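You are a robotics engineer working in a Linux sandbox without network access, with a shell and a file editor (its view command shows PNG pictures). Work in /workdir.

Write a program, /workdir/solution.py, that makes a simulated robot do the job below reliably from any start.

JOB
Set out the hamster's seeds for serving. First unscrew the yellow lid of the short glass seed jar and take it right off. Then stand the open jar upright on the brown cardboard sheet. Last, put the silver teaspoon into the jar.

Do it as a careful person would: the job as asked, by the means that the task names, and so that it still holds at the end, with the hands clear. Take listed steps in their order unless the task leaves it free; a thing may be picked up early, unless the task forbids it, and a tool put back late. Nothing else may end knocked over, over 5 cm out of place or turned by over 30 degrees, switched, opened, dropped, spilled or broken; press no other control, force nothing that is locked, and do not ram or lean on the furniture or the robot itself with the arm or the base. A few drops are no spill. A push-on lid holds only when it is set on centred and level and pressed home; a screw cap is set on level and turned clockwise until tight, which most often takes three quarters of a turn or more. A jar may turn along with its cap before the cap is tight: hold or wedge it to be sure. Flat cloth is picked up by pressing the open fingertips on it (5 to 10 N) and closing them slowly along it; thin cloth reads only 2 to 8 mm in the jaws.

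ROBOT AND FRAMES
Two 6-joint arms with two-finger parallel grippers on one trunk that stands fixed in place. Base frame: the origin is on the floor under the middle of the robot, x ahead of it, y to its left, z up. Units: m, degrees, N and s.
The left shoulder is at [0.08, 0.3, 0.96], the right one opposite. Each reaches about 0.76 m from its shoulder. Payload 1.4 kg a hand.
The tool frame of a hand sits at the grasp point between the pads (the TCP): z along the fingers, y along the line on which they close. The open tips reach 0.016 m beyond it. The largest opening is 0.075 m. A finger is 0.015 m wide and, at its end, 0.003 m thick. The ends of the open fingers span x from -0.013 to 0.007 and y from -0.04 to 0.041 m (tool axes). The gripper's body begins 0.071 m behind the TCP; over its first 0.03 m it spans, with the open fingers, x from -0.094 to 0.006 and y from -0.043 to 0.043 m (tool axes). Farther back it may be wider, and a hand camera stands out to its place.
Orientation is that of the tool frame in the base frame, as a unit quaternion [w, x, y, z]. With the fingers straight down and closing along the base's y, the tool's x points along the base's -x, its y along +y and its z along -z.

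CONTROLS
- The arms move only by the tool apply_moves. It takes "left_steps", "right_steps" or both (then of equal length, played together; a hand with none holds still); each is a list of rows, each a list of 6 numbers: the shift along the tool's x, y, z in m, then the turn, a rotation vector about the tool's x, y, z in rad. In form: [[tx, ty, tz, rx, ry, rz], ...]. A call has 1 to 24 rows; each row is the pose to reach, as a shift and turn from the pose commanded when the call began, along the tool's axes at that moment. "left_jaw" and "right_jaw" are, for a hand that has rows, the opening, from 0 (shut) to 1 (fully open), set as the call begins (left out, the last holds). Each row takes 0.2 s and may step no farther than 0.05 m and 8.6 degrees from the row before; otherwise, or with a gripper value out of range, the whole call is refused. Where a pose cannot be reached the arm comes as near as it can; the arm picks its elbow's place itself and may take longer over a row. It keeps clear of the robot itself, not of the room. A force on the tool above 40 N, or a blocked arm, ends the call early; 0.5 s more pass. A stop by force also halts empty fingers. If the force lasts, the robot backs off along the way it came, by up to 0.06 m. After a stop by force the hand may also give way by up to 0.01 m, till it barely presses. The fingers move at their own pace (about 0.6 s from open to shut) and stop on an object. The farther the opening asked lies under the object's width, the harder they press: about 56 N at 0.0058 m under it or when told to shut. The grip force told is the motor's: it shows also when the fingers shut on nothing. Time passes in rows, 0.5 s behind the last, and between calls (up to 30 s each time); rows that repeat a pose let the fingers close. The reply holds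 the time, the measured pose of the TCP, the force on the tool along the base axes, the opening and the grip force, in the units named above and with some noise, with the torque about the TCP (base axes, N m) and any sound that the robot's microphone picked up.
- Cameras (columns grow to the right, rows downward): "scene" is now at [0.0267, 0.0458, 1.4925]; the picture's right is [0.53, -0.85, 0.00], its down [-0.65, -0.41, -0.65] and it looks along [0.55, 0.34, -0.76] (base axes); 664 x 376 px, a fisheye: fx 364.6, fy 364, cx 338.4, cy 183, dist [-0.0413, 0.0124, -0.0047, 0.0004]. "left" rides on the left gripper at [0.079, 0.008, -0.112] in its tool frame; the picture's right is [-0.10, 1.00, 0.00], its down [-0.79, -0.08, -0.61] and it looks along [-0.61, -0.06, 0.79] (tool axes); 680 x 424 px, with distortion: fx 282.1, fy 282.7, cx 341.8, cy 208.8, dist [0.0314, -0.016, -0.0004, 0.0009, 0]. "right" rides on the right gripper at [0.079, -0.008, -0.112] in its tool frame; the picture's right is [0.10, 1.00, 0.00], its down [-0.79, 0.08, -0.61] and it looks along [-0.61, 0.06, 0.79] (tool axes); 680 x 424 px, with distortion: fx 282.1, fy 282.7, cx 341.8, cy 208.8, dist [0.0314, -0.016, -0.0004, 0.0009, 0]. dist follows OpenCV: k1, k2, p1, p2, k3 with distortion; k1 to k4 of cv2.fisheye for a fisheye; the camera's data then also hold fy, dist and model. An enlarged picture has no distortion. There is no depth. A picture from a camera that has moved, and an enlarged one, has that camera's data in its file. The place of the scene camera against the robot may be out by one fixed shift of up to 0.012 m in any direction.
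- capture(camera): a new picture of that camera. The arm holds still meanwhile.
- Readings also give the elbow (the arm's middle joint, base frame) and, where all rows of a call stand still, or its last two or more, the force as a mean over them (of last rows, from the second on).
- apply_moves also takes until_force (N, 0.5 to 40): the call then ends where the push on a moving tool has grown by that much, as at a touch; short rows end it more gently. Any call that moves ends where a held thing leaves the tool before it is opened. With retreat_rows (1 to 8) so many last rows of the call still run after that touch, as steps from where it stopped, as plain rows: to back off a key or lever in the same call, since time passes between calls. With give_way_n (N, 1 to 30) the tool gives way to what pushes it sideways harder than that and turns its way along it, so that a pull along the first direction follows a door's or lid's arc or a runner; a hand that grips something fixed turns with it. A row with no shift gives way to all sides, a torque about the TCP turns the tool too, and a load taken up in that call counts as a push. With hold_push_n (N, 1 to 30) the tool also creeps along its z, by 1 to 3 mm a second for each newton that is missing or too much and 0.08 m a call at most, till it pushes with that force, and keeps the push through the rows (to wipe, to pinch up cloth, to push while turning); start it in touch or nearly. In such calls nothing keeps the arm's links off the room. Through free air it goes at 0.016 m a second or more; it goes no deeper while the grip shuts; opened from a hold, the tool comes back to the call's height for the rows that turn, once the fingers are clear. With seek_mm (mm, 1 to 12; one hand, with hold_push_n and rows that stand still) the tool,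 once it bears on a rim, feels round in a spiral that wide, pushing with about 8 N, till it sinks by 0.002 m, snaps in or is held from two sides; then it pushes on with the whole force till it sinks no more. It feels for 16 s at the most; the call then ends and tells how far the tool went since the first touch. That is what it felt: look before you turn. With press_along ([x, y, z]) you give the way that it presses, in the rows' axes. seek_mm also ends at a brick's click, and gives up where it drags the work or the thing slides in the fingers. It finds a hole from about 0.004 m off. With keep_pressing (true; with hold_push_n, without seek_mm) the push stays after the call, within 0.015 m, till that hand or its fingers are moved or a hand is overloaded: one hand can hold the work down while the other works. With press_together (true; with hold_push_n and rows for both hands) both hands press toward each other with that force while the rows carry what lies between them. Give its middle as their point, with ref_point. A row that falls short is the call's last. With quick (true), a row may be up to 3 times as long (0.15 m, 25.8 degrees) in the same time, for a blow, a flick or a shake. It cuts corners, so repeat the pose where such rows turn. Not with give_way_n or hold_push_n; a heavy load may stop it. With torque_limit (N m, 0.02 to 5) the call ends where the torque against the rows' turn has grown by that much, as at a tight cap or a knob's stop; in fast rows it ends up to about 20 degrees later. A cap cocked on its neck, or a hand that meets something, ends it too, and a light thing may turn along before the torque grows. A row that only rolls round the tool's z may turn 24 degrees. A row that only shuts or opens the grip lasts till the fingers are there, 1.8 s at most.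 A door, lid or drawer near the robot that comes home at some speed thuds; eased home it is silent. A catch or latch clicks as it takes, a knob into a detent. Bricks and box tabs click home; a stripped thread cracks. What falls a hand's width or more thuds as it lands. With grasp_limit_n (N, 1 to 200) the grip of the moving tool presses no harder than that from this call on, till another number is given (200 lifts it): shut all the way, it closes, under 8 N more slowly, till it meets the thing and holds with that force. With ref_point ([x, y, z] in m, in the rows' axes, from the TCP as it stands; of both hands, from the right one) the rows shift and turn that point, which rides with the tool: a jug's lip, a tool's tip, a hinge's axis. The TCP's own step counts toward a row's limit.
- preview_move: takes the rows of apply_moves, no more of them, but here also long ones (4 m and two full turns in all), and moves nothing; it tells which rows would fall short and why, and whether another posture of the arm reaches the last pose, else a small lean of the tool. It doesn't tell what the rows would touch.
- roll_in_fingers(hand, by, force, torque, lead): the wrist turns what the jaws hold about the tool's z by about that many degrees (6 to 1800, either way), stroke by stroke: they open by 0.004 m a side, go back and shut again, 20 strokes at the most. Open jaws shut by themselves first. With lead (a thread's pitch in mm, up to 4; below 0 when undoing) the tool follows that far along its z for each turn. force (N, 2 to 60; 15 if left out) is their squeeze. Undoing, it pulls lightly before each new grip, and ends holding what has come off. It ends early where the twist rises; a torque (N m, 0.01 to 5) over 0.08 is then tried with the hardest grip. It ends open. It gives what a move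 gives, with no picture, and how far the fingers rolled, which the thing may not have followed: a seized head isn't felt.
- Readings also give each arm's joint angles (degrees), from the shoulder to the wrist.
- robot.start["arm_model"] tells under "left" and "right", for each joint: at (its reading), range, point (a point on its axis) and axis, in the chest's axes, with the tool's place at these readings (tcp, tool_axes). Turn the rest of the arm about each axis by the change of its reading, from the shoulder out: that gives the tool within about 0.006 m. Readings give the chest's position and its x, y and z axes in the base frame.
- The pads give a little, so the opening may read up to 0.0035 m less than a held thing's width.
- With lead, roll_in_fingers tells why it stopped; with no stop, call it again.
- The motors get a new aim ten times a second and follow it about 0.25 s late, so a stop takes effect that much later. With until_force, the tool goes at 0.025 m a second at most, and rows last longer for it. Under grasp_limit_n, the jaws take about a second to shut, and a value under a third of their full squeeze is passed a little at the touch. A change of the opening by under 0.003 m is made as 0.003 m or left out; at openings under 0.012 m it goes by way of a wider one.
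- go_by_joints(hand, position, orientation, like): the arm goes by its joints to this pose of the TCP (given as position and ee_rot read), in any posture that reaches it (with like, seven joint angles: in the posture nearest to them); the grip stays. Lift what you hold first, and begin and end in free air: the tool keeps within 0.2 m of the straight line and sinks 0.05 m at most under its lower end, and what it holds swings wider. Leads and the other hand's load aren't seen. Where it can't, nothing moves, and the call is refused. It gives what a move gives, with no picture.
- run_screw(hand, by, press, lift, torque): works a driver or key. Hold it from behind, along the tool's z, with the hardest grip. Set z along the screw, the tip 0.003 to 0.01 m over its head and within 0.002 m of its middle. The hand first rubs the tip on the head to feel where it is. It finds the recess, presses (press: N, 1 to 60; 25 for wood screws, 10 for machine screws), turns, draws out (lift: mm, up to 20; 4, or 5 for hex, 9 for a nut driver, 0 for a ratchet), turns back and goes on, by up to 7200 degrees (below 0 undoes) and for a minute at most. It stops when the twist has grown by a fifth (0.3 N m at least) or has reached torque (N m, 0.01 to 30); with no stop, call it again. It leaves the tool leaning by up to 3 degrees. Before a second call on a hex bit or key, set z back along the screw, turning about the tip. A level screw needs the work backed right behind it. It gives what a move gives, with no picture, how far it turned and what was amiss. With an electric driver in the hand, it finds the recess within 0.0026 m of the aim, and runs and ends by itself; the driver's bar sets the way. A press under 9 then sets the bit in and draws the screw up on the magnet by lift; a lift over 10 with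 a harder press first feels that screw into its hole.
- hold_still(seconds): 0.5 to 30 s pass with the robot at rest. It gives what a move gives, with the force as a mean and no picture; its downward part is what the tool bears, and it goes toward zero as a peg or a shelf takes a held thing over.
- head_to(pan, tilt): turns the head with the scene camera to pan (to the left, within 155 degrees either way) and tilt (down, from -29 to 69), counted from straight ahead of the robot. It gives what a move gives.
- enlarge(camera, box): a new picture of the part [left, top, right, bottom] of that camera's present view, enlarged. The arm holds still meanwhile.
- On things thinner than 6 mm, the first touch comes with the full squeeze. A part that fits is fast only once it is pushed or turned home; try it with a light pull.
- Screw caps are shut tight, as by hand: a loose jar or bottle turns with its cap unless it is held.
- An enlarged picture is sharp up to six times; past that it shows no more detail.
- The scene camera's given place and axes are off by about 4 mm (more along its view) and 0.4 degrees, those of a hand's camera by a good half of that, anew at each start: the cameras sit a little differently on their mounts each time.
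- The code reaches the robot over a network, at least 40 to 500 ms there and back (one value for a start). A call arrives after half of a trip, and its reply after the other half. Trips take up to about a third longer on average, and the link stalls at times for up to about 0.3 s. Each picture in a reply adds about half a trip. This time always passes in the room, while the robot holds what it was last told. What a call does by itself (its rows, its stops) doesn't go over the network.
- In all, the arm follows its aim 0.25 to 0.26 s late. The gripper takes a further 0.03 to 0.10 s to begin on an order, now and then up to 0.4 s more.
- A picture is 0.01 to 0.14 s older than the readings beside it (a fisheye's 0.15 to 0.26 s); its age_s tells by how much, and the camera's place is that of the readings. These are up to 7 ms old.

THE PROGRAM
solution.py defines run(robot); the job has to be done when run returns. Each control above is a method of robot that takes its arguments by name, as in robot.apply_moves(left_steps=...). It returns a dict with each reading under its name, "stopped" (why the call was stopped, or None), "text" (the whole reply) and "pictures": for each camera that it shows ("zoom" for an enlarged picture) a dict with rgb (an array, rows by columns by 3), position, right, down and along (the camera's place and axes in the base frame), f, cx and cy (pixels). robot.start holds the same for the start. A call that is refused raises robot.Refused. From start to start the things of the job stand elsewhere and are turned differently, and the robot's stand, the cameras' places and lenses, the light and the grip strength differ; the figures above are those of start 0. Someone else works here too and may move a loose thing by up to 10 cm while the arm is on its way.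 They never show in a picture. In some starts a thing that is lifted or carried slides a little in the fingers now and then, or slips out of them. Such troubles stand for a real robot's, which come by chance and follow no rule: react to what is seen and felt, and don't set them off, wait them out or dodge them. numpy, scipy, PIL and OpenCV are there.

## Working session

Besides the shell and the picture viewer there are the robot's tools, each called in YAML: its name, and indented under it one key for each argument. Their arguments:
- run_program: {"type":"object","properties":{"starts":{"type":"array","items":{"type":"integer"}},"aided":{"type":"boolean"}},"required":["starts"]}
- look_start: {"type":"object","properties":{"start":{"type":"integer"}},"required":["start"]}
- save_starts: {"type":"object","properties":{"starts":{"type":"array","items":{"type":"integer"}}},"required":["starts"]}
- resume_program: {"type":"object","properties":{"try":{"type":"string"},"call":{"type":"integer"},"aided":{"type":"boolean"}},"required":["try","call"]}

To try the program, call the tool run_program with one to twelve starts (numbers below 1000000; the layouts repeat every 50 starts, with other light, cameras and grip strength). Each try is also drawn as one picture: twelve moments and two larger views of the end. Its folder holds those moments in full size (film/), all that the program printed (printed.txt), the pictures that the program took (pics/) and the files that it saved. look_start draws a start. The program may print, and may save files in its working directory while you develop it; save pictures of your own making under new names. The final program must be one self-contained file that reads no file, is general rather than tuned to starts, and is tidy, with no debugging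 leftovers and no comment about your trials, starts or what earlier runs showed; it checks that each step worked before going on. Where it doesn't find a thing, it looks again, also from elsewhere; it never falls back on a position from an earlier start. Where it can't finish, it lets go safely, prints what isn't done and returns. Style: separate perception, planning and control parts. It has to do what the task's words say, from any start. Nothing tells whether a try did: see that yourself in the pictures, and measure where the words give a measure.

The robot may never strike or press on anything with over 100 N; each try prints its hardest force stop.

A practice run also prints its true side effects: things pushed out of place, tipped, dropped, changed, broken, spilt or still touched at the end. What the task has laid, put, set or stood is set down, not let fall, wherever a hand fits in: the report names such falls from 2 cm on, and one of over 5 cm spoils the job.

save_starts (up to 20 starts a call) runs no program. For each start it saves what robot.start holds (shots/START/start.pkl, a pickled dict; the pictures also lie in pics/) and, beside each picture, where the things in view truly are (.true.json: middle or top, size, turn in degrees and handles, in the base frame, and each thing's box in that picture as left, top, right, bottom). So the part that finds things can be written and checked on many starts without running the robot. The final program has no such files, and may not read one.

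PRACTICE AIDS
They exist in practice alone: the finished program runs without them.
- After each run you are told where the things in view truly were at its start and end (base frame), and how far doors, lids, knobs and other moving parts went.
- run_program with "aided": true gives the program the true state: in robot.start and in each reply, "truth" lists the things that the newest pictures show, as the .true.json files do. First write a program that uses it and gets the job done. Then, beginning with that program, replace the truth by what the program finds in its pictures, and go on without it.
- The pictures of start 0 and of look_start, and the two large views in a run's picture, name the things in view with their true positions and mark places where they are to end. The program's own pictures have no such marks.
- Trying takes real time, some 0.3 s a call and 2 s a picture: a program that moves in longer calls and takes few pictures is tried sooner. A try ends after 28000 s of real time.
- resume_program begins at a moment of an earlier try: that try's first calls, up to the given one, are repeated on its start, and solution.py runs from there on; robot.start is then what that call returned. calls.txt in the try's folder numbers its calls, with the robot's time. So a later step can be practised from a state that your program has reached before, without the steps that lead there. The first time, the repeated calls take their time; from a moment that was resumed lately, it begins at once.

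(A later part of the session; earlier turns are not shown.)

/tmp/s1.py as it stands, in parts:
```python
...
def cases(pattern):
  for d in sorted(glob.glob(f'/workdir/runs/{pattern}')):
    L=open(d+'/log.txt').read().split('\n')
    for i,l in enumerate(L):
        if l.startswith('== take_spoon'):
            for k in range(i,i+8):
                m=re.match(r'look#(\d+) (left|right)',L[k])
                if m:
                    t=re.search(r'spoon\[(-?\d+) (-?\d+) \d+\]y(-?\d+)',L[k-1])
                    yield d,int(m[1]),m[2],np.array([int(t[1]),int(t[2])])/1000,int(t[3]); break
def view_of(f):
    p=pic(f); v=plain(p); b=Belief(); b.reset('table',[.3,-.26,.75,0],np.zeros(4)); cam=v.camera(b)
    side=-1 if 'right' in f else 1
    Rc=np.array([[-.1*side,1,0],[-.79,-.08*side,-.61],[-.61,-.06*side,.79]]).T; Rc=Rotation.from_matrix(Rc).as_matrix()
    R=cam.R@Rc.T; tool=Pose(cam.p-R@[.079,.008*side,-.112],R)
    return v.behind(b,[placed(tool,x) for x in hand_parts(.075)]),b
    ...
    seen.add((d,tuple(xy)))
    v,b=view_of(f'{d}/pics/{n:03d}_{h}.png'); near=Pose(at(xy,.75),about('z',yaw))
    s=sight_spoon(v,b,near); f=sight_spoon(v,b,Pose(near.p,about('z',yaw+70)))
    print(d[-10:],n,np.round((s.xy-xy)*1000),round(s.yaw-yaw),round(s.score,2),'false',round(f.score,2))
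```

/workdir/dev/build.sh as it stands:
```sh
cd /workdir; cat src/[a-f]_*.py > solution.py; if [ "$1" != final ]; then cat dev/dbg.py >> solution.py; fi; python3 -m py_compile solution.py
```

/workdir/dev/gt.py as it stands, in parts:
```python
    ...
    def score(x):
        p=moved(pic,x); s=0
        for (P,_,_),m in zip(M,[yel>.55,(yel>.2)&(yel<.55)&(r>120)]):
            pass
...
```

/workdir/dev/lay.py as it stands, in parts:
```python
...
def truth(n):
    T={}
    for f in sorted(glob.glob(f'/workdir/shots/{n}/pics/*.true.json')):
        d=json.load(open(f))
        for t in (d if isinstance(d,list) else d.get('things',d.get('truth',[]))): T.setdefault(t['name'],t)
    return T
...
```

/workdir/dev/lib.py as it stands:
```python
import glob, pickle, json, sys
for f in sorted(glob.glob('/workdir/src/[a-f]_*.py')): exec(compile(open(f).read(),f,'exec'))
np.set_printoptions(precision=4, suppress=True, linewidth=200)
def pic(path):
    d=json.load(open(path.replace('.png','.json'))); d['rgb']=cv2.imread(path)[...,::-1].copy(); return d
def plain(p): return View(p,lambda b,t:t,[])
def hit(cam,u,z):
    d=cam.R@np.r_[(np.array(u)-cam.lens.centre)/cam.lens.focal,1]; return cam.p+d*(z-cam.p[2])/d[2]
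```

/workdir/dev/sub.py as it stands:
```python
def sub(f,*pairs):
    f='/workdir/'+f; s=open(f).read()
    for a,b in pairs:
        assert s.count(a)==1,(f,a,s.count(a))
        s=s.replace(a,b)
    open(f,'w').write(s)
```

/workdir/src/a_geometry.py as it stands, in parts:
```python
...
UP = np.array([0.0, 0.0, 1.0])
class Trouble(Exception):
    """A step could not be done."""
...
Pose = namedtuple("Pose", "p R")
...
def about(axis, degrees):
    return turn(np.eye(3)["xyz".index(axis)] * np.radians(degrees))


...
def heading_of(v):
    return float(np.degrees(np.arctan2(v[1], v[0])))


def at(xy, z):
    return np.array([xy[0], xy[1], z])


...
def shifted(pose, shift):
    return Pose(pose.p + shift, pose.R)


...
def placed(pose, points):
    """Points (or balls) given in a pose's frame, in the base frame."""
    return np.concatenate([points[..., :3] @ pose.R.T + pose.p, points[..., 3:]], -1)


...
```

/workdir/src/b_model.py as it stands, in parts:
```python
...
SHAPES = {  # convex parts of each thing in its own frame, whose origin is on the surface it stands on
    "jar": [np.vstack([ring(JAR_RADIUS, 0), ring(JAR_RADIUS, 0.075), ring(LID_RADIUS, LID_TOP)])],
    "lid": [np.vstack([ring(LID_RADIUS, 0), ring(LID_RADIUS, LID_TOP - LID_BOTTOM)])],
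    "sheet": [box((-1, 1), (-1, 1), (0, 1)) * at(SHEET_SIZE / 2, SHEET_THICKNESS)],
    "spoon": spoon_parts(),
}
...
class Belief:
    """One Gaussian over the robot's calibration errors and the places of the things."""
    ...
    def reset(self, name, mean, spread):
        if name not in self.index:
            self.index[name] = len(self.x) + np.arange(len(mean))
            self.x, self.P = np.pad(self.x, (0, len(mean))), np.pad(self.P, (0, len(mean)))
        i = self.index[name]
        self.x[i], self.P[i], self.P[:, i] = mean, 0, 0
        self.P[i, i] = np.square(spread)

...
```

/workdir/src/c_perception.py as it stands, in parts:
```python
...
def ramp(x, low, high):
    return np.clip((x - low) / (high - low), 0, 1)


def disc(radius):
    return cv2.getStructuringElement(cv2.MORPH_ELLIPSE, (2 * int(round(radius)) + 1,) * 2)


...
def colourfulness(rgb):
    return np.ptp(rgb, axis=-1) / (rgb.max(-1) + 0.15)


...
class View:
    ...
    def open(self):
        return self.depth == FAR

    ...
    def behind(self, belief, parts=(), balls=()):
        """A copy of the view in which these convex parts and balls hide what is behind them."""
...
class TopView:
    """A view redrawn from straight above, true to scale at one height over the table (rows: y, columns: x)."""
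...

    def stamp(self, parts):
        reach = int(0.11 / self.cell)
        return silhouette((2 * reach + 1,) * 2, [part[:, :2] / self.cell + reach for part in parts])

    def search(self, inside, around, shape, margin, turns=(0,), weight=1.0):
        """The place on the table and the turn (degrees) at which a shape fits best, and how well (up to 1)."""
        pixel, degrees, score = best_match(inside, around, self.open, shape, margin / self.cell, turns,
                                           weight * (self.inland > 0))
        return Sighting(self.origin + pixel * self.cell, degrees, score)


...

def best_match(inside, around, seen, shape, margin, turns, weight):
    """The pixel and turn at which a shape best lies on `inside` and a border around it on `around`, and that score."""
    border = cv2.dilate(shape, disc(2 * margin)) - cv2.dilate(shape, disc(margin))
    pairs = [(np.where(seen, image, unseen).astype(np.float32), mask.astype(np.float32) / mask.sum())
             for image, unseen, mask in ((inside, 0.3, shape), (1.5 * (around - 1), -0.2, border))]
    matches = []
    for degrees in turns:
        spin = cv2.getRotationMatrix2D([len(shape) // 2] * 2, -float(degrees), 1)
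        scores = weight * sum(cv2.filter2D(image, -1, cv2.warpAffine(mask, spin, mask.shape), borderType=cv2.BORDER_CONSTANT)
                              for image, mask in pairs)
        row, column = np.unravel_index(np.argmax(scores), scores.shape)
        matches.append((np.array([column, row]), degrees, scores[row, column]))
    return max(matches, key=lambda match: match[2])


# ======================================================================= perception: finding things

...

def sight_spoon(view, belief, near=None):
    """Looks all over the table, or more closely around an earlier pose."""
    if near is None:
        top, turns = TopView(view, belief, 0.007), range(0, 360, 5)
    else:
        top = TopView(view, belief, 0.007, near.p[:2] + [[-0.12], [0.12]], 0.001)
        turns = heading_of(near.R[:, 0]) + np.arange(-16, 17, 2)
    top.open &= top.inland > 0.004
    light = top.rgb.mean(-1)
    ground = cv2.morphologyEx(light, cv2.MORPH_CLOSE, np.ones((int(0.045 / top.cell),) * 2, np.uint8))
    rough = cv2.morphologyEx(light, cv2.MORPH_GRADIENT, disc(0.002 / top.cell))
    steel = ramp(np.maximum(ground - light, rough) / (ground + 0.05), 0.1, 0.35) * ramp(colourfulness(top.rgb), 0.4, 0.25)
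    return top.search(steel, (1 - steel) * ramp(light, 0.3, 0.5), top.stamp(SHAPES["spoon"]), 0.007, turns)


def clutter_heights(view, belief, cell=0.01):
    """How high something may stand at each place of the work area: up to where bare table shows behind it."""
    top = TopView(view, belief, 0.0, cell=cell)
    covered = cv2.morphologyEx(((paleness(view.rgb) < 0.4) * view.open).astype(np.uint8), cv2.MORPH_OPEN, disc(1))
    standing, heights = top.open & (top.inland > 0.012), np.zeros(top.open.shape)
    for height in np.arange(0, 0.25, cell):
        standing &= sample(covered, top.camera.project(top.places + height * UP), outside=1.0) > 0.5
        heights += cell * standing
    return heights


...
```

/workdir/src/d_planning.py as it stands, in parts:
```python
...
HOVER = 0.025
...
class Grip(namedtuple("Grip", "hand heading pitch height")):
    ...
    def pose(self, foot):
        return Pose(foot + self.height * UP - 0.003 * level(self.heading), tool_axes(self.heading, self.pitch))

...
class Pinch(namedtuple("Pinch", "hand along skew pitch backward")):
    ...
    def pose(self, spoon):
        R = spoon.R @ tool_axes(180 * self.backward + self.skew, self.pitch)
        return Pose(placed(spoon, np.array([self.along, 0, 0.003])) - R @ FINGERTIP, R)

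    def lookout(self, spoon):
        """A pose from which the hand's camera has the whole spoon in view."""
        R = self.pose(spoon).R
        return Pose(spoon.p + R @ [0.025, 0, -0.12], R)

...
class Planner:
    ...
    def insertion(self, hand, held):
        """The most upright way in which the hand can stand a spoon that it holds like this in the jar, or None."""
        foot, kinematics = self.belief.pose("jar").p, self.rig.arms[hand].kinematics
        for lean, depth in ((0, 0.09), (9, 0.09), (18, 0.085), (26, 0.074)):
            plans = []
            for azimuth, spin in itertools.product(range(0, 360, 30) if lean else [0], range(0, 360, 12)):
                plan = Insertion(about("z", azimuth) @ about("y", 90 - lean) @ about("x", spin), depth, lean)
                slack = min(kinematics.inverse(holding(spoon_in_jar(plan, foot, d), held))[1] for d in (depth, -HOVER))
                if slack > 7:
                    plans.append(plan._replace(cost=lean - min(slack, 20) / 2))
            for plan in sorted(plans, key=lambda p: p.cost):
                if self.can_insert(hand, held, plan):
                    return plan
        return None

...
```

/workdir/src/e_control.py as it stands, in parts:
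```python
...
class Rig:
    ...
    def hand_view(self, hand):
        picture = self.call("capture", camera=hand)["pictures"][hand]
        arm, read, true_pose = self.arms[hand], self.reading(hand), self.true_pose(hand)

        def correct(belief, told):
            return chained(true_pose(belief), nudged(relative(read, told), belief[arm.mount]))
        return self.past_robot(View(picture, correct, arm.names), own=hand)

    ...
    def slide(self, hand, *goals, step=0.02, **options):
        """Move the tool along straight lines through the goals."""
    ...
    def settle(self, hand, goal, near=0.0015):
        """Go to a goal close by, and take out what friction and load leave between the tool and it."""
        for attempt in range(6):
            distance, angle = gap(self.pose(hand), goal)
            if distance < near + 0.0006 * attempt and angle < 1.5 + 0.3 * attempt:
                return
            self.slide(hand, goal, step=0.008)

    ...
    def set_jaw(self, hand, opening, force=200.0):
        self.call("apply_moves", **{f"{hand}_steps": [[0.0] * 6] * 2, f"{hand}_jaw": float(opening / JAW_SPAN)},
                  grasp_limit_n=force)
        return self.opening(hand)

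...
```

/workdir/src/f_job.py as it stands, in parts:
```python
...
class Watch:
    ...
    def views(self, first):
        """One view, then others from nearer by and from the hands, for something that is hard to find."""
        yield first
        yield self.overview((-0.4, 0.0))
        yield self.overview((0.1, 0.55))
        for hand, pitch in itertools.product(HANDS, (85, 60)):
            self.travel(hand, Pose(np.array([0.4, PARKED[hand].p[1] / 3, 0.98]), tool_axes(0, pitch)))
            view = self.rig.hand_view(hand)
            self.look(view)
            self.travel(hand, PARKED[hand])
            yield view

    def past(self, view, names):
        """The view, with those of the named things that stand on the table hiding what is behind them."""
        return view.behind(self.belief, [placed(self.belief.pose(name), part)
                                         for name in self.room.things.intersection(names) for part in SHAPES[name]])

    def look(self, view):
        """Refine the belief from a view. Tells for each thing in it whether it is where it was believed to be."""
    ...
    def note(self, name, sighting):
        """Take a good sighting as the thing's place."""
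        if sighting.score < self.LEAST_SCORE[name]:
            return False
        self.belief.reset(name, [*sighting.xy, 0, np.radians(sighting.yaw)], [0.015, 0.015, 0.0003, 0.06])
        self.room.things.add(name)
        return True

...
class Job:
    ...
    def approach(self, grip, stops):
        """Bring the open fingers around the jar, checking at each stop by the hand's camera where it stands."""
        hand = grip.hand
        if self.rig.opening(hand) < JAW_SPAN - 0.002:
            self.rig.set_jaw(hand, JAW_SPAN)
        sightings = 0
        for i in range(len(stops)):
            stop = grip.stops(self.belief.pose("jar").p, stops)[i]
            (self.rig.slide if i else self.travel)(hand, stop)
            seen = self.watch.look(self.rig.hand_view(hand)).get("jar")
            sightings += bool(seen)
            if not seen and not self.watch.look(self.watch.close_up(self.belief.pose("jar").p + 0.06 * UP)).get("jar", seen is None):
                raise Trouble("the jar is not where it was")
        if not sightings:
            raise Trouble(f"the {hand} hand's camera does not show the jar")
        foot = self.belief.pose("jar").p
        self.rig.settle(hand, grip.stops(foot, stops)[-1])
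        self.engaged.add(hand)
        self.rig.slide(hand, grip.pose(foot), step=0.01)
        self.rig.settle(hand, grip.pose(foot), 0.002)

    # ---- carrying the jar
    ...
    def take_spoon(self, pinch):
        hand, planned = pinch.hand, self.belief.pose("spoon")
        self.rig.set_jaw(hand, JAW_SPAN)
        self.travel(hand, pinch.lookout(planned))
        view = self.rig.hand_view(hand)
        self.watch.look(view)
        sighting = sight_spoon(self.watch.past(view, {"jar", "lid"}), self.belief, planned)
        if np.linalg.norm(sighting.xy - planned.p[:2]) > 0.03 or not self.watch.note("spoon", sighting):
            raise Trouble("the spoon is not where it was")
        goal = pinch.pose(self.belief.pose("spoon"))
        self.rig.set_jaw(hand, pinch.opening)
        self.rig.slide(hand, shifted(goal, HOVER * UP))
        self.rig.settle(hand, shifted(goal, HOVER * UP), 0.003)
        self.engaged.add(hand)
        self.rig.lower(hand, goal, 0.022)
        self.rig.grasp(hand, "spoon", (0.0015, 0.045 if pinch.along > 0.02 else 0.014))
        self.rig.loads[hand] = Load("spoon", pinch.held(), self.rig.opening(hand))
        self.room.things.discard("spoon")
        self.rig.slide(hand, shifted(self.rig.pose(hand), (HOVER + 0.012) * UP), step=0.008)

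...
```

```bash
cd /workdir && python3 - <<'E'
s=open('/tmp/s1.py').read()
s=s.replace("yield d,int(m[1]),m[2],","yield d,sorted(f for f in glob.glob(d+'/pics/*.png') if re.search(r'(left|right)',f) and '/000_' not in f)[sum(bool(re.match(r'look#\\d+ (left|right)',x)) for x in L[:k])],m[2],")
s=s.replace("view_of(f'{d}/pics/{n:03d}_{h}.png')","view_of(n)").replace("print(d[-10:],n,","print(d[-10:],n[-13:],")
open('/tmp/s1.py','w').write(s)
E
python3 /tmp/s1.py
cat > /tmp/s2.py <<'E'
exec(open('/tmp/s1.py').read().split("if __name__")[0])
seen=set(); ims=[]
for d,n,h,xy,yaw in cases('01[13]_*'):
    if (d,tuple(xy)) in seen: continue
    seen.add((d,tuple(xy)))
    v,b=view_of(n); top=TopView(v,b,.007,xy+[[-.1],[.1]],.001)
    light=top.rgb.mean(-1)
    ground = cv2.morphologyEx(light, cv2.MORPH_CLOSE, np.ones((45,) * 2, np.uint8))
    rough = cv2.morphologyEx(light, cv2.MORPH_GRADIENT, disc(2))
    a=ramp(np.maximum(ground - light, rough) / (ground + 0.05), 0.1, 0.35)
    fine=np.abs(light-cv2.GaussianBlur(light,(0,0),2))/(cv2.GaussianBlur(light,(0,0),6)+.05)
    c=ramp(cv2.morphologyEx(cv2.GaussianBlur(fine,(0,0),1),cv2.MORPH_CLOSE,disc(5)),.02,.08)
    ims.append(np.vstack([np.clip(x[:200,:200],0,1)*top.open[:200,:200] for x in(light,a,c)]))
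cv2.imwrite('/tmp/m.png',(np.hstack(ims[:8])*255).astype(np.uint8))
E
python3 /tmp/s2.py
```

```text
011_start5 /144_left.png [-6.  4.] -2 0.65 false 0.34
013_start0 /173_left.png [ 14. -42.] 0 0.49 false 0.3
013_start1 132_right.png [3. 6.] 0 0.91 false 0.38
013_start1 /162_left.png [-7. -1.] 2 0.38 false 0.31
013_start2 186_right.png [-3.  6.] -2 0.7 false 0.41
013_start3 /174_left.png [-9.  9.] -2 0.79 false 0.26
013_start4 135_right.png [-24. -17.] -2 0.81 false 0.38
013_start4 157_right.png [-20.  -9.] 0 0.86 false 0.37
013_start6 /014_left.png [-2. -3.] -2 0.87 false 0.3
013_start6 /207_left.png [-6.  1.] -2 0.75 false 0.29
```

View /tmp/m.png

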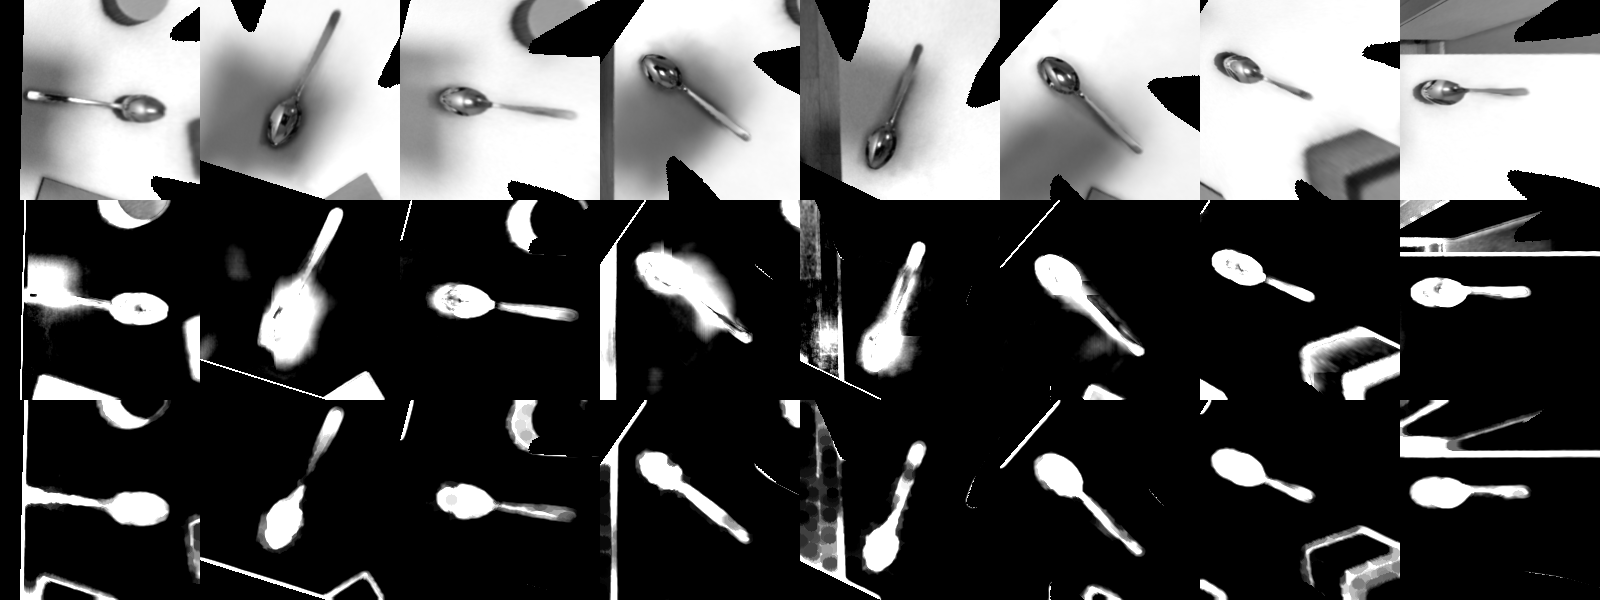

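```bash
cd /workdir && cat > /tmp/s3.py <<'E'
exec(open('/tmp/s1.py').read().split("if __name__")[0])
sys.path.insert(0,'dev'); from lay import truth
def new(view, belief, near=None):
    if near is None:
        top, turns = TopView(view, belief, 0.007), range(0, 360, 5)
    else:
        top = TopView(view, belief, 0.007, near.p[:2] + [[-0.12], [0.12]], 0.001)
        turns = heading_of(near.R[:, 0]) + np.arange(-16, 17, 2)
    top.open &= top.inland > 0.004
    light = top.rgb.mean(-1)
    blur=lambda im,s: cv2.GaussianBlur(im,(0,0),s/top.cell)
    detail = blur(np.abs(light - blur(light, 0.002)) / (blur(light, 0.006) + 0.05), 0.001)
    steel = ramp(cv2.morphologyEx(detail, cv2.MORPH_CLOSE, disc(0.005/top.cell)), 0.02, 0.07) * ramp(colourfulness(top.rgb), 0.4, 0.25)
    return top.search(steel, (1 - steel) * ramp(light, *((0.3,0.5) if near is None else (0.1, 0.2))), top.stamp(SHAPES["spoon"]), 0.007, turns)
seen=set()
for d,n,h,xy,yaw in cases('01[13]_*'):
    if (d,tuple(xy)) in seen: continue
    seen.add((d,tuple(xy)))
    v,b=view_of(n); near=Pose(at(xy,.75),about('z',yaw))
    s=new(v,b,near); f=new(v,b,Pose(near.p,about('z',yaw+70))); r=new(v,b,Pose(near.p,about('z',yaw+180)))
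    print(d[-10:],np.round((s.xy-xy)*1000),round(s.yaw-yaw),round(s.score,2),'false',round(f.score,2),round(r.score,2))
for d in sorted(glob.glob('runs/01[13]_*')):
    T=truth(int(d.split('start')[1])); z=sorted(glob.glob(d+'/pics/*zoom.png')); dd=np.array(T['water dish']['centre'][:2])
    b=Belief(); b.reset('table',[*(dd-.33),.75,0],np.zeros(4)); xy=np.array(T['teaspoon']['centre'][:2]); near=Pose(at(xy,.75),about('z',T['teaspoon']['yaw']))
    o,c=plain(pic(z[0])),plain(pic(z[2])); oh=o.behind(b,[placed(near,SHAPES['sheet'][0]*[1.3,.6,1])])
    print(d[-10:],*[f"{f(o,b).score:.2f}/{f(oh,b).score:.2f} close {f(c,b,near).score:.2f} |" for f in(sight_spoon,new)])
E
python3 /tmp/s3.py
```

```text
011_start5 [-7.  3.] 0 0.93 false 0.45 0.62
013_start0 [  3. -21.] 0 0.82 false 0.46 0.58
013_start1 [6. 7.] 0 0.89 false 0.42 0.6
013_start1 [-5. -2.] 2 0.96 false 0.4 0.57
013_start2 [-2.  6.] -2 0.91 false 0.44 0.55
013_start3 [-10.   5.] 0 0.95 false 0.41 0.6
013_start4 [-24. -16.] 0 0.83 false 0.4 0.6
013_start4 [-20.  -9.] 0 0.86 false 0.39 0.6
013_start6 [-1. -3.] -2 0.94 false 0.36 0.56
013_start6 [-6.  0.] -2 0.88 false 0.37 0.64
011_start5 0.80/0.44 close 0.95 | 0.89/0.46 close 0.97 |
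013_start0 0.89/0.44 close 0.95 | 0.96/0.33 close 0.96 |
013_start1 0.88/0.45 close 0.94 | 0.85/0.31 close 0.97 |
013_start2 0.89/0.47 close 0.96 | 0.94/0.40 close 0.97 |
013_start3 0.92/0.45 close 0.96 | 0.90/0.33 close 0.98 |
013_start4 0.82/0.47 close 0.88 | 0.82/0.37 close 0.89 |
013_start6 0.86/0.44 close 0.93 | 0.89/0.41 close 0.94 |
```

```bash
cd /workdir && for n in 4 6; do grep -A26 "== aim_spoon" runs/013_start$n/log.txt | grep -v -E "^(look|note)" | sed -E 's/ d\[[^]]*\]//; s/ T-?[0-9.]+//' | cut -c1-130 | head -22; done
```

```text
== aim_spoon
 #140 296s R=24 p[514 157 1070] h100 F[13 7 0] w5.9 jar[507 110 803]y105t0 spoon[500 152 1062]y-90t63  
 #141 298s R=5 p[513 157 967] h101 F[-1 0 1] w5.9 jar[507 110 803]y105t0 spoon[501 153 960]y-88t63  
-> sight_spoon_aloft (array([291, 304]), np.float64(0.5322498062602327))
 #143 302s R=3 p[511 149 944] h100 F[5 4 -2] w5.9 jar[507 110 803]y105t0 spoon[495 145 933]y-94t60  
 #144 304s R=4 p[512 150 959] h100 F[-6 -3 -2] w5.9 jar[507 110 803]y105t0 spoon[497 145 948]y-93t61  
-> sight_spoon_aloft (array([309, 324]), np.float64(0.6263784884827506))
 #146 307s R=2 p[512 148 960] h100 F[6 4 -1] w5.9 jar[507 110 803]y105t0 spoon[496 144 949]y-92t60  
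-> sight_spoon_aloft (array([312, 322]), np.float64(0.6282820429102487))
 #148 311s R=5 p[513 146 938] h100 F[1 1 2] w5.9 jar[507 110 803]y105t0 spoon[498 141 928]y-91t60  
 #149 312s R=3 p[511 146 928] h100 F[-7 -3 2] w5.9 jar[507 110 803]y105t0 spoon[497 140 918]y-92t60  
 #150 316s R=14 p[513 132 867] h100 F[0 1 2] w5.9 jar[507 110 803]y105t0 spoon[500 127 857]y-92t60  
 #151 318s R=3 p[513 130 861] h100 F[0 1 2] w5.9 jar[507 110 803]y105t0 spoon[501 125 851]y-91t60  
 #152 319s R=3 p[513 129 855] h100 F[-6 -2 2] w5.9 jar[507 108 803]y104t0 spoon[500 124 845]y-91t60  
-> lower False
== release
 #153 321s R=2 R_jaw=0.47 gl=200.0 p[512 129 855] h100 F[-5 -2 2] w34.7 jar[507 108 803]y104t0 spoon[500 124 844]y-90t59  
 #154 324s R=7 p[522 67 846] h100 F[5 2 -2] w34.7 jar[507 108 803]y103t0 spoon[501 123 843]y-91t58  
 #155 330s R=24 p[420 -352 914] h8 F[6 -1 0] w34.7 jar[507 108 803]y103t0 spoon[501 122 842]y-90t58  
 #156 332s R=7 p[270 -405 948] h1 F[3 -1 1] w34.7 jar[507 108 803]y103t0 spoon[501 122 842]y-90t58  
-> handle_over_jar 1.0
== withdraw
== aim_spoon
 #184 314s L=24 p[480 133 972] h44 F[-6 0 0] w7.1 jar[514 110 803]y39t0 spoon[505 133 945]y18t52  
 #185 317s L=13 p[522 99 994] h90 F[-2 -1 -1] w7.1 jar[514 110 803]y39t0 spoon[512 91 953]y90t81  
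-> sight_spoon_aloft (array([363, 320]), np.float64(0.6937843698686534))
 #187 320s L=2 p[524 99 993] h90 F[-11 -1 -2] w7.1 jar[514 110 803]y39t0 spoon[513 96 951]y98t78  
-> sight_spoon_aloft (array([347, 323]), np.float64(0.7234773550916413))
 #189 323s L=5 p[524 101 965] h91 F[0 0 2] w7.1 jar[514 110 803]y39t0 spoon[513 96 923]y98t78  
 #190 327s L=17 p[522 103 885] h90 F[-2 0 0] w7.1 jar[514 110 803]y39t0 spoon[512 98 844]y99t78  
 #191 328s L=3 p[524 106 882] h90 F[-3 -1 1] w7.1 jar[514 110 803]y39t0 spoon[513 100 840]y99t79  
 #192 329s L=3 p[524 106 878] h90 F[0 0 1] w7.1 jar[514 110 803]y39t0 spoon[514 101 836]y97t79  
 #193 331s L=3 p[523 105 870] h90 F[1 0 1] w7.1 jar[514 110 803]y39t0 spoon[513 101 829]y99t79  
-> lower False
== release
 #194 332s L=2 L_jaw=0.47 gl=200.0 p[521 105 870] h90 F[-1 0 1] w35.4 jar[514 110 803]y39t0 spoon[512 99 828]y94t75  
 #195 334s L=7 p[521 157 897] h90 F[-4 -2 0] w35.4 jar[514 110 803]y39t0 spoon[511 98 828]y90t74  
 #196 340s L=24 p[272 419 949] h0 F[5 1 1] w35.4 jar[514 110 803]y39t0 spoon[511 99 828]y90t74  
 #197 340s L=1 p[272 419 949] h0 F[4 1 0] w35.4 jar[514 110 803]y39t0 spoon[511 99 828]y90t74  
-> handle_over_jar 1.0
== withdraw
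== survey
```

```bash
cd /workdir && python3 - <<'E'
exec(open('dev/sub.py').read())
s=open('src/c_perception.py').read()
a=s.index("def sight_spoon(view"); b=s.index("def clutter_heights")
s=s[:a]+'''def sight_spoon(view, belief, near=None, reach=0.04):
    """Looks all over the table, or more closely within reach of an earlier pose. Steel shows by its fine detail."""
    if near is None:
        top, turns, weight, darkest = TopView(view, belief, 0.007), range(0, 360, 5), 1.0, 0.3
    else:
        top = TopView(view, belief, 0.007, near.p[:2] + [[-0.12], [0.12]], 0.001)
        turns, darkest = heading_of(near.R[:, 0]) + np.arange(-16, 17, 2), 0.1
        weight = np.linalg.norm((top.places - near.p)[..., :2], axis=-1) < reach
    top.open &= top.inland > 0.004
    light = top.rgb.mean(-1)
    detail = top.blur(np.abs(light - top.blur(light, 0.002)) / (top.blur(light, 0.006) + 0.05), 0.001)
    detail = cv2.morphologyEx(detail, cv2.MORPH_CLOSE, disc(0.005 / top.cell))
    grain = np.percentile(detail[top.open], 30) if top.open.any() else 0
    steel = ramp(detail - grain, 0.015, 0.065) * ramp(colourfulness(top.rgb), 0.4, 0.25)
    return top.search(steel, (1 - steel) * ramp(light, darkest, 1.7 * darkest), top.stamp(SHAPES["spoon"]), 0.007,
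                      turns, weight, 1.0 if near is None else 0.2)


'''+s[b:]
a=s.index("def best_match"); b=s.index("# ======================================================================= perception: finding")
s=s[:a]+'''def best_match(inside, around, seen, shape, margin, turns, weight, doubt=1.0):
    """The pixel and turn at which a shape best lies on `inside` and a border around it on `around`, and that score.
    Hidden pixels count as a poor match, with `doubt` times the weight of the others."""
    border = cv2.dilate(shape, disc(2 * margin)) - cv2.dilate(shape, disc(margin))
    counts = np.where(seen, 1, doubt).astype(np.float32)
    pairs = [(np.where(seen, image, unseen).astype(np.float32) * counts, mask.astype(np.float32) / mask.sum())
             for image, unseen, mask in ((inside, 0.3, shape), (1.5 * (around - 1), -0.2, border))]

    def mean_under(image, mask):
        total = cv2.filter2D(image, -1, mask, borderType=cv2.BORDER_CONSTANT)
        return total if doubt == 1 else total / cv2.filter2D(counts, -1, mask)

    matches = []
    for degrees in turns:
        spin = cv2.getRotationMatrix2D([len(shape) // 2] * 2, -float(degrees), 1)
        scores = weight * sum(mean_under(image, cv2.warpAffine(mask, spin, mask.shape)) for image, mask in pairs)
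        row, column = np.unravel_index(np.argmax(scores), scores.shape)
        matches.append((np.array([column, row]), degrees, scores[row, column]))
    return max(matches, key=lambda match: match[2])


'''+s[b:]
open('src/c_perception.py','w').write(s)
sub('src/c_perception.py',("turns=(0,), weight=1.0):","turns=(0,), weight=1.0, doubt=1.0):"),("weight * (self.inland > 0))","weight * (self.inland > 0), doubt)"),
("    def stamp(self, parts):","    def blur(self, image, width):\n        return cv2.GaussianBlur(image, (0, 0), width / self.cell)\n\n    def stamp(self, parts):"))
sub('src/d_planning.py',("((0, 0.09), (9, 0.09), (18, 0.085), (26, 0.074))","((0, 0.09), (9, 0.09), (18, 0.086))"))
sub('src/f_job.py',('''        view = self.rig.hand_view(hand)
        self.watch.look(view)
        sighting = sight_spoon(self.watch.past(view, {"jar", "lid"}), self.belief, planned)
        if np.linalg.norm(sighting.xy - planned.p[:2]) > 0.03 or not self.watch.note("spoon", sighting):
            raise Trouble("the spoon is not where it was")
        goal = pinch.pose(self.belief.pose("spoon"))
        self.rig.set_jaw(hand, pinch.opening)
        self.rig.slide(hand, shifted(goal, HOVER * UP))
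        self.rig.settle(hand, shifted(goal, HOVER * UP), 0.003)
''','''        for reach in (0.035, 0.015):
            view = self.rig.hand_view(hand)
            self.watch.look(view)
            if not self.watch.note("spoon", sight_spoon(self.watch.past(view, {"jar", "lid"}), self.belief,
                                                        self.belief.pose("spoon"), reach)):
                raise Trouble("the spoon is not where it was")
            goal = pinch.pose(self.belief.pose("spoon"))
            self.rig.set_jaw(hand, pinch.opening)
            self.rig.slide(hand, shifted(goal, HOVER * UP))
            self.rig.settle(hand, shifted(goal, HOVER * UP), 0.003)
'''),('''        hand, planned = pinch.hand, self.belief.pose("spoon")
''','''        hand = pinch.hand
'''),('pinch.lookout(planned)','pinch.lookout(self.belief.pose("spoon"))'),
('''        self.rig.settle(hand, grip.pose(foot), 0.002)
''','''        self.rig.settle(hand, grip.pose(foot), 0.002)
'''))
E
sed -i 's/^def new(/def old(/; s/s=new(v,b,near); f=new/s=sight_spoon(v,b,near); f=sight_spoon/; s/r=new(/r=sight_spoon(/; s/(sight_spoon,new)/(sight_spoon,)/' /tmp/s3.py; python3 /tmp/s3.py;  python3 dev/plantest.py 18 0 9 26 28| cut -c50-
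```

```text
011_start5 [-7.  3.] 0 0.94 false 0.37 0.5
013_start0 [  3. -20.] 0 0.82 false 0.46 0.41
013_start1 [6. 7.] 0 0.9 false 0.41 0.42
013_start1 [-5. -2.] 2 0.96 false 0.35 0.57
013_start2 [-2.  6.] -2 0.91 false 0.32 0.5
013_start3 [-10.   5.] 0 0.96 false 0.24 0.42
013_start4 [-24. -16.] 0 0.83 false 0.24 0.35
013_start4 [-20.  -9.] 0 0.87 false 0.36 0.4
013_start6 [-1. -3.] -4 0.94 false 0.33 0.47
013_start6 [-6.  0.] -2 0.88 false 0.22 0.34
011_start5 0.90/0.47 close 0.97 |
013_start0 0.96/0.33 close 0.96 |
013_start1 0.88/0.31 close 0.97 |
013_start2 0.94/0.41 close 0.96 |
013_start3 0.92/0.34 close 0.98 |
013_start4 0.82/0.37 close 0.89 |
013_start6 0.90/0.42 close 0.93 |
-85..-40 t1 lid[0.03 0.39] carry r35 z0.012 t0 MOVE ('right', -0.02, 0, 70, False) [ 0.45 -0.  ] l70f cost-1 t1
105..-30 t2 lid[0.1  0.04] carry l35 z0.032 t0 l80b cost8 t1
5 z0.032 t0 r70b cost8 t2
-95..-40 t2 lid[0.1  0.39] carry l35 z0.012 t0 r70b cost8 t1
-115..-30 t0 lid[0.1  0.04] carry l35 z0.012 t0 MOVE ('left', -0.02, 0, 70, True) [ 0.45 -0.  ] l80b cost8 t3
```

```bash
cd /workdir && sh dev/build.sh
```

```text
(no output)
```

run_program:
  starts: [7,8,9,10,11,12,13,14]
  aided: true

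```text
start 7: the program ran to its end; ended at 395 s after 195 calls; force stops 0; side effects: none; picture: runs/014_start7/film.png
truly, at the start (base frame, m): seed jar middle [0.398, -0.063, 0.799], turned 118.0 degrees; cardboard offcut middle [0.497, 0.162, 0.752], turned 16.0 degrees; teaspoon middle [0.485, -0.071, 0.757], turned -102.0 degrees; seed jar lid middle [0.398, -0.063, 0.844], turned 118.0 degrees; direction lever middle [0.654, 0.261, 0.814], turned to -24.0 degrees (shut -24.0, open 24.0); speed dial middle [0.662, 0.313, 0.802], turned to 0.0 degrees (shut -120.0, open 120.0); belt switch middle [0.662, 0.368, 0.798], turned to -11.0 degrees (shut -11.0, open 11.0); lantern switch middle [0.662, 0.22, 0.798], turned to -11.0 degrees (shut -11.0, open 11.0); water dish middle [0.65, 0.13, 0.765], turned -90.0 degrees; lap reset button middle [0.714, 0.234, 0.814], slid to -0.0 (shut 0.0, open 0.002); sponge middle [0.65, 0.02, 0.766]; dusting brush middle [0.83, 0.302, 0.831], turned -91.0 degrees; brush pot middle [0.83, 0.32, 0.793], turned -90.0 degrees; red mini plate middle [0.747, 0.571, 0.808], turned -82.0 degrees
truly, at the end (base frame, m): seed jar middle [0.501, 0.162, 0.803], turned 156.0 degrees; cardboard offcut middle [0.497, 0.162, 0.752], turned 16.0 degrees; teaspoon middle [0.505, 0.157, 0.829], turned 148.0 degrees; belt switch middle [0.662, 0.368, 0.798], turned to -11.0 degrees (shut -11.0, open 11.0); speed dial middle [0.662, 0.313, 0.802], turned to 0.0 degrees (shut -120.0, open 120.0); seed jar lid middle [0.557, -0.157, 0.757], turned 56.0 degrees; direction lever middle [0.654, 0.261, 0.814], turned to -24.0 degrees (shut -24.0, open 24.0)
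truly, parts that move: direction lever turns from -24 (shut) to 24 (open) degrees: -24 at the start, -24 to -24 on the way, -24 at the end; speed dial turns from -120 (shut) to 120 (open) degrees: 0 at the start, 0 to 0 on the way, 0 at the end; belt switch turns from -11 (shut) to 11 (open) degrees: -11 at the start, -11 to -11 on the way, -11 at the end; lantern switch turns from -11 (shut) to 11 (open) degrees: -11 at the start, -11 to -11 on the way, -11 at the end; lap reset button slides from 0 (shut) to 2 (open) mm: -0 at the start, -0 to -0 on the way, -0 at the end; spray bottle trigger turns from 0 (shut) to 20 (open) degrees: -0 at the start, -0 to -0 on the way, -0 at the end
Done: the open jar stands on the cardboard sheet with the teaspoon in it.

start 8: the program ran to its end; ended at 398 s after 237 calls; force stops 0; side effects: none; picture: runs/014_start8/film.png
truly, at the start (base frame, m): seed jar middle [0.655, -0.148, 0.799], turned -116.0 degrees; cardboard offcut middle [0.56, 0.091, 0.752], turned -141.0 degrees; teaspoon middle [0.519, -0.08, 0.757], turned -45.0 degrees; seed jar lid middle [0.655, -0.148, 0.844], turned -116.0 degrees; direction lever middle [0.754, 0.261, 0.814], turned to -24.0 degrees (shut -24.0, open 24.0); speed dial middle [0.762, 0.313, 0.802], turned to 0.0 degrees (shut -120.0, open 120.0); belt switch middle [0.762, 0.368, 0.798], turned to -11.0 degrees (shut -11.0, open 11.0); lantern switch middle [0.762, 0.22, 0.798], turned to -11.0 degrees (shut -11.0, open 11.0); water dish middle [0.75, 0.13, 0.765], turned -90.0 degrees; lap reset button middle [0.814, 0.234, 0.814], slid to -0.0 (shut 0.0, open 0.002)
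truly, at the end (base frame, m): seed jar middle [0.564, 0.094, 0.803], turned -82.0 degrees; cardboard offcut middle [0.56, 0.091, 0.752], turned -141.0 degrees; teaspoon middle [0.519, -0.08, 0.757], turned -45.0 degrees
truly, parts that move: direction lever turns from -24 (shut) to 24 (open) degrees: -24 at the start, -24 to -24 on the way, -24 at the end; speed dial turns from -120 (shut) to 120 (open) degrees: 0 at the start, 0 to 0 on the way, 0 at the end; belt switch turns from -11 (shut) to 11 (open) degrees: -11 at the start, -11 to -11 on the way, -11 at the end; lantern switch turns from -11 (shut) to 11 (open) degrees: -11 at the start, -11 to -11 on the way, -11 at the end; lap reset button slides from 0 (shut) to 2 (open) mm: -0 at the start, -0 to -0 on the way, -0 at the end; spray bottle trigger turns from 0 (shut) to 20 (open) degrees: -0 at the start, -0 to -0 on the way, -0 at the end
Starting over, as the left hand missed the spoon.
Starting over, as the left hand missed the spoon.
Starting over, as the left hand missed the spoon.
Starting over, as the left hand missed the spoon.
Not finished: the spoon is not in the jar.

start 9: the program ran to its end; ended at 306 s after 201 calls; force stops 0; side effects: none; picture: runs/014_start9/film.png
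truly, at the start (base frame, m): seed jar middle [0.524, -0.132, 0.799], turned 173.0 degrees; cardboard offcut middle [0.467, 0.171, 0.752], turned 64.0 degrees; teaspoon middle [0.483, 0.02, 0.757], turned -137.0 degrees; seed jar lid middle [0.524, -0.132, 0.844], turned 173.0 degrees; direction lever middle [0.704, 0.261, 0.814], turned to -24.0 degrees (shut -24.0, open 24.0); speed dial middle [0.712, 0.313, 0.802], turned to 0.0 degrees (shut -120.0, open 120.0); belt switch middle [0.712, 0.368, 0.798], turned to -11.0 degrees (shut -11.0, open 11.0); lantern switch middle [0.712, 0.22, 0.798], turned to -11.0 degrees (shut -11.0, open 11.0); water dish middle [0.7, 0.13, 0.765], turned -90.0 degrees; lap reset button middle [0.764, 0.234, 0.814], slid to -0.0 (shut 0.0, open 0.002); sponge middle [0.7, 0.02, 0.766]
truly, at the end (base frame, m): seed jar middle [0.469, 0.169, 0.803], turned 162.0 degrees; cardboard offcut middle [0.467, 0.171, 0.752], turned 64.0 degrees; teaspoon middle [0.453, -0.01, 0.757], turned -127.0 degrees
truly, parts that move: direction lever turns from -24 (shut) to 24 (open) degrees: -24 at the start, -24 to -24 on the way, -24 at the end; speed dial turns from -120 (shut) to 120 (open) degrees: 0 at the start, 0 to 0 on the way, 0 at the end; belt switch turns from -11 (shut) to 11 (open) degrees: -11 at the start, -11 to -11 on the way, -11 at the end; lantern switch turns from -11 (shut) to 11 (open) degrees: -11 at the start, -11 to -11 on the way, -11 at the end; lap reset button slides from 0 (shut) to 2 (open) mm: -0 at the start, -0 to -0 on the way, -0 at the end; spray bottle trigger turns from 0 (shut) to 20 (open) degrees: -0 at the start, -0 to -0 on the way, -0 at the end
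Starting over, as the jar is not where it was.
Starting over, as the left hand cannot reach its goal.
Starting over, as the left hand cannot reach its goal.
Starting over, as there is no clear way for the left hand.
Starting over, as there is no clear way for the left hand.
Not finished: the spoon is not in the jar.

start 10: the program ran to its end; ended at 329 s after 190 calls; force stops 0; side effects: none; picture: runs/014_start10/film.png
truly, at the start (base frame, m): seed jar middle [0.617, -0.085, 0.799], turned -78.0 degrees; cardboard offcut middle [0.455, 0.163, 0.752], turned 20.0 degrees; teaspoon middle [0.408, -0.047, 0.757], turned -99.0 degrees; seed jar lid middle [0.617, -0.085, 0.844], turned -78.0 degrees; speed dial middle [0.712, 0.313, 0.802], turned to 0.0 degrees (shut -120.0, open 120.0); lantern switch middle [0.712, 0.22, 0.798], turned to -11.0 degrees (shut -11.0, open 11.0); water dish middle [0.7, 0.13, 0.765], turned -90.0 degrees; lap reset button middle [0.764, 0.234, 0.814], slid to -0.0 (shut 0.0, open 0.002); sponge middle [0.7, 0.02, 0.766]
truly, at the end (base frame, m): seed jar middle [0.459, 0.161, 0.803], turned -57.0 degrees; cardboard offcut middle [0.455, 0.163, 0.752], turned 20.0 degrees; teaspoon middle [0.458, 0.149, 0.829], turned 101.0 degrees
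truly, parts that move: speed dial turns from -120 (shut) to 120 (open) degrees: 0 at the start, 0 to 0 on the way, 0 at the end; lantern switch turns from -11 (shut) to 11 (open) degrees: -11 at the start, -11 to -11 on the way, -11 at the end; lap reset button slides from 0 (shut) to 2 (open) mm: -0 at the start, -0 to -0 on the way, -0 at the end; spray bottle trigger turns from 0 (shut) to 20 (open) degrees: -0 at the start, -0 to -0 on the way, -0 at the end; direction lever turns from -24 (shut) to 24 (open) degrees: -24 at the start, -24 to -24 on the way, -24 at the end; belt switch turns from -11 (shut) to 11 (open) degrees: -11 at the start, -11 to -11 on the way, -11 at the end
Starting over, as the spoon is not where it was.
Done: the open jar stands on the cardboard sheet with the teaspoon in it.

start 11: the program ran to its end; ended at 340 s after 188 calls; force stops 0; side effects: none; picture: runs/014_start11/film.png
truly, at the start (base frame, m): seed jar middle [0.487, -0.029, 0.799], turned -83.0 degrees; cardboard offcut middle [0.432, 0.252, 0.752], turned -5.0 degrees; teaspoon middle [0.476, 0.056, 0.757], turned 16.0 degrees; seed jar lid middle [0.487, -0.029, 0.844], turned -83.0 degrees; direction lever middle [0.704, 0.311, 0.814], turned to -24.0 degrees (shut -24.0, open 24.0); lantern switch middle [0.712, 0.27, 0.798], turned to -11.0 degrees (shut -11.0, open 11.0); speed dial middle [0.712, 0.363, 0.802], turned to 0.0 degrees (shut -120.0, open 120.0); water dish middle [0.7, 0.18, 0.765], turned -90.0 degrees; lap reset button middle [0.764, 0.284, 0.814], slid to -0.0 (shut 0.0, open 0.002); sponge middle [0.7, 0.07, 0.766]
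truly, at the end (base frame, m): seed jar middle [0.434, 0.249, 0.803], turned -45.0 degrees; cardboard offcut middle [0.433, 0.252, 0.752], turned -5.0 degrees; teaspoon middle [0.438, 0.24, 0.827], turned 99.0 degrees
truly, parts that move: direction lever turns from -24 (shut) to 24 (open) degrees: -24 at the start, -24 to -24 on the way, -24 at the end; lantern switch turns from -11 (shut) to 11 (open) degrees: -11 at the start, -11 to -11 on the way, -11 at the end; speed dial turns from -120 (shut) to 120 (open) degrees: 0 at the start, 0 to 0 on the way, 0 at the end; lap reset button slides from 0 (shut) to 2 (open) mm: -0 at the start, -0 to -0 on the way, -0 at the end; belt switch turns from -11 (shut) to 11 (open) degrees: -11 at the start, -11 to -11 on the way, -11 at the end
Starting over, as the spoon slipped out of the left hand.
Done: the open jar stands on the cardboard sheet with the teaspoon in it.

start 12: the program ran to its end; ended at 299 s after 191 calls; force stops 0; side effects: none; picture: runs/014_start12/film.png
truly, at the start (base frame, m): seed jar middle [0.574, -0.046, 0.799], turned -92.0 degrees; cardboard offcut middle [0.482, 0.267, 0.752], turned 82.0 degrees; teaspoon middle [0.495, 0.092, 0.757], turned -169.0 degrees; seed jar lid middle [0.574, -0.046, 0.844], turned -92.0 degrees; lantern switch middle [0.712, 0.27, 0.798], turned to -11.0 degrees (shut -11.0, open 11.0); speed dial middle [0.712, 0.363, 0.802], turned to 0.0 degrees (shut -120.0, open 120.0); water dish middle [0.7, 0.18, 0.765], turned -90.0 degrees; lap reset button middle [0.764, 0.284, 0.814], slid to -0.0 (shut 0.0, open 0.002); sponge middle [0.7, 0.07, 0.766]
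truly, at the end (base frame, m): seed jar middle [0.492, 0.267, 0.803], turned -52.0 degrees; cardboard offcut middle [0.482, 0.267, 0.752], turned 82.0 degrees; teaspoon middle [0.498, 0.259, 0.824], turned 120.0 degrees
truly, parts that move: lantern switch turns from -11 (shut) to 11 (open) degrees: -11 at the start, -11 to -11 on the way, -11 at the end; speed dial turns from -120 (shut) to 120 (open) degrees: 0 at the start, 0 to 0 on the way, 0 at the end; lap reset button slides from 0 (shut) to 2 (open) mm: -0 at the start, -0 to -0 on the way, -0 at the end; direction lever turns from -24 (shut) to 24 (open) degrees: -24 at the start, -24 to -24 on the way, -24 at the end; spray bottle trigger turns from 0 (shut) to 20 (open) degrees: -0 at the start, -0 to -0 on the way, -0 at the end; belt switch turns from -11 (shut) to 11 (open) degrees: -11 at the start, -11 to -11 on the way, -11 at the end
Starting over, as the left hand missed the spoon.
Done: the open jar stands on the cardboard sheet with the teaspoon in it.

start 13: the program ran to its end; ended at 297 s after 182 calls; force stops 0; side effects: none; picture: runs/014_start13/film.png
truly, at the start (base frame, m): seed jar middle [0.493, -0.2, 0.799], turned 130.0 degrees; cardboard offcut middle [0.54, 0.168, 0.752], turned -160.0 degrees; teaspoon middle [0.406, 0.018, 0.757], turned -113.0 degrees; seed jar lid middle [0.493, -0.2, 0.844], turned 130.0 degrees; direction lever middle [0.704, 0.211, 0.814], turned to -24.0 degrees (shut -24.0, open 24.0); speed dial middle [0.712, 0.263, 0.802], turned to 0.0 degrees (shut -120.0, open 120.0); lantern switch middle [0.712, 0.17, 0.798], turned to -11.0 degrees (shut -11.0, open 11.0); lap reset button middle [0.764, 0.184, 0.814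], slid to -0.0 (shut 0.0, open 0.002); water dish middle [0.7, 0.08, 0.765], turned -90.0 degrees; sponge middle [0.7, -0.03, 0.766]
truly, at the end (base frame, m): seed jar middle [0.543, 0.17, 0.803], turned 171.0 degrees; cardboard offcut middle [0.54, 0.168, 0.752], turned -160.0 degrees; teaspoon middle [0.546, 0.166, 0.827], turned 67.0 degrees; seed jar lid middle [0.547, -0.128, 0.757], turned 66.0 degrees
truly, parts that move: direction lever turns from -24 (shut) to 24 (open) degrees: -24 at the start, -24 to -24 on the way, -24 at the end; speed dial turns from -120 (shut) to 120 (open) degrees: 0 at the start, 0 to 0 on the way, 0 at the end; lantern switch turns from -11 (shut) to 11 (open) degrees: -11 at the start, -11 to -11 on the way, -11 at the end; lap reset button slides from 0 (shut) to 2 (open) mm: -0 at the start, -0 to -0 on the way, -0 at the end; spray bottle trigger turns from 0 (shut) to 20 (open) degrees: -0 at the start, -0 to -0 on the way, -0 at the end; belt switch turns from -11 (shut) to 11 (open) degrees: -11 at the start, -11 to -11 on the way, -11 at the end
Done: the open jar stands on the cardboard sheet with the teaspoon in it.

start 14: the program ran to its end; ended at 363 s after 194 calls; force stops 0; side effects: none; picture: runs/014_start14/film.png
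truly, at the start (base frame, m): seed jar middle [0.537, -0.095, 0.799], turned -6.0 degrees; cardboard offcut middle [0.459, 0.119, 0.752], turned -30.0 degrees; teaspoon middle [0.431, -0.132, 0.757], turned 63.0 degrees; seed jar lid middle [0.537, -0.095, 0.844], turned -6.0 degrees; direction lever middle [0.654, 0.261, 0.814], turned to -24.0 degrees (shut -24.0, open 24.0); speed dial middle [0.662, 0.313, 0.802], turned to 0.0 degrees (shut -120.0, open 120.0); belt switch middle [0.662, 0.368, 0.798], turned to -11.0 degrees (shut -11.0, open 11.0); lantern switch middle [0.662, 0.22, 0.798], turned to -11.0 degrees (shut -11.0, open 11.0); water dish middle [0.65, 0.13, 0.765], turned -90.0 degrees; sponge middle [0.65, 0.02, 0.766]; dusting brush middle [0.83, 0.302, 0.831], turned -91.0 degrees; brush pot middle [0.83, 0.32, 0.793], turned -90.0 degrees
truly, at the end (base frame, m): seed jar middle [0.461, 0.122, 0.803], turned 9.0 degrees; cardboard offcut middle [0.459, 0.119, 0.752], turned -30.0 degrees; teaspoon middle [0.379, -0.121, 0.757], turned 69.0 degrees; seed jar lid middle [0.362, -0.037, 0.757], turned -79.0 degrees; belt switch middle [0.662, 0.368, 0.798], turned to -11.0 degrees (shut -11.0, open 11.0); speed dial middle [0.662, 0.313, 0.802], turned to 0.0 degrees (shut -120.0, open 120.0); direction lever middle [0.654, 0.261, 0.814], turned to -24.0 degrees (shut -24.0, open 24.0)
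truly, parts that move: direction lever turns from -24 (shut) to 24 (open) degrees: -24 at the start, -24 to -24 on the way, -24 at the end; speed dial turns from -120 (shut) to 120 (open) degrees: 0 at the start, 0 to 0 on the way, 0 at the end; belt switch turns from -11 (shut) to 11 (open) degrees: -11 at the start, -11 to -11 on the way, -11 at the end; lantern switch turns from -11 (shut) to 11 (open) degrees: -11 at the start, -11 to -11 on the way, -11 at the end; spray bottle trigger turns from 0 (shut) to 20 (open) degrees: -0 at the start, -0 to -0 on the way, -0 at the end; lap reset button slides from 0 (shut) to 2 (open) mm: -0 at the start, -0 to -0 on the way, -0 at the end
Starting over, as the spoon is not where it was.
Starting over, as the spoon is not where it was.
Starting over, as the spoon is not where it was.
Starting over, as the spoon is not where it was.
Not finished: the spoon is not in the jar.
```

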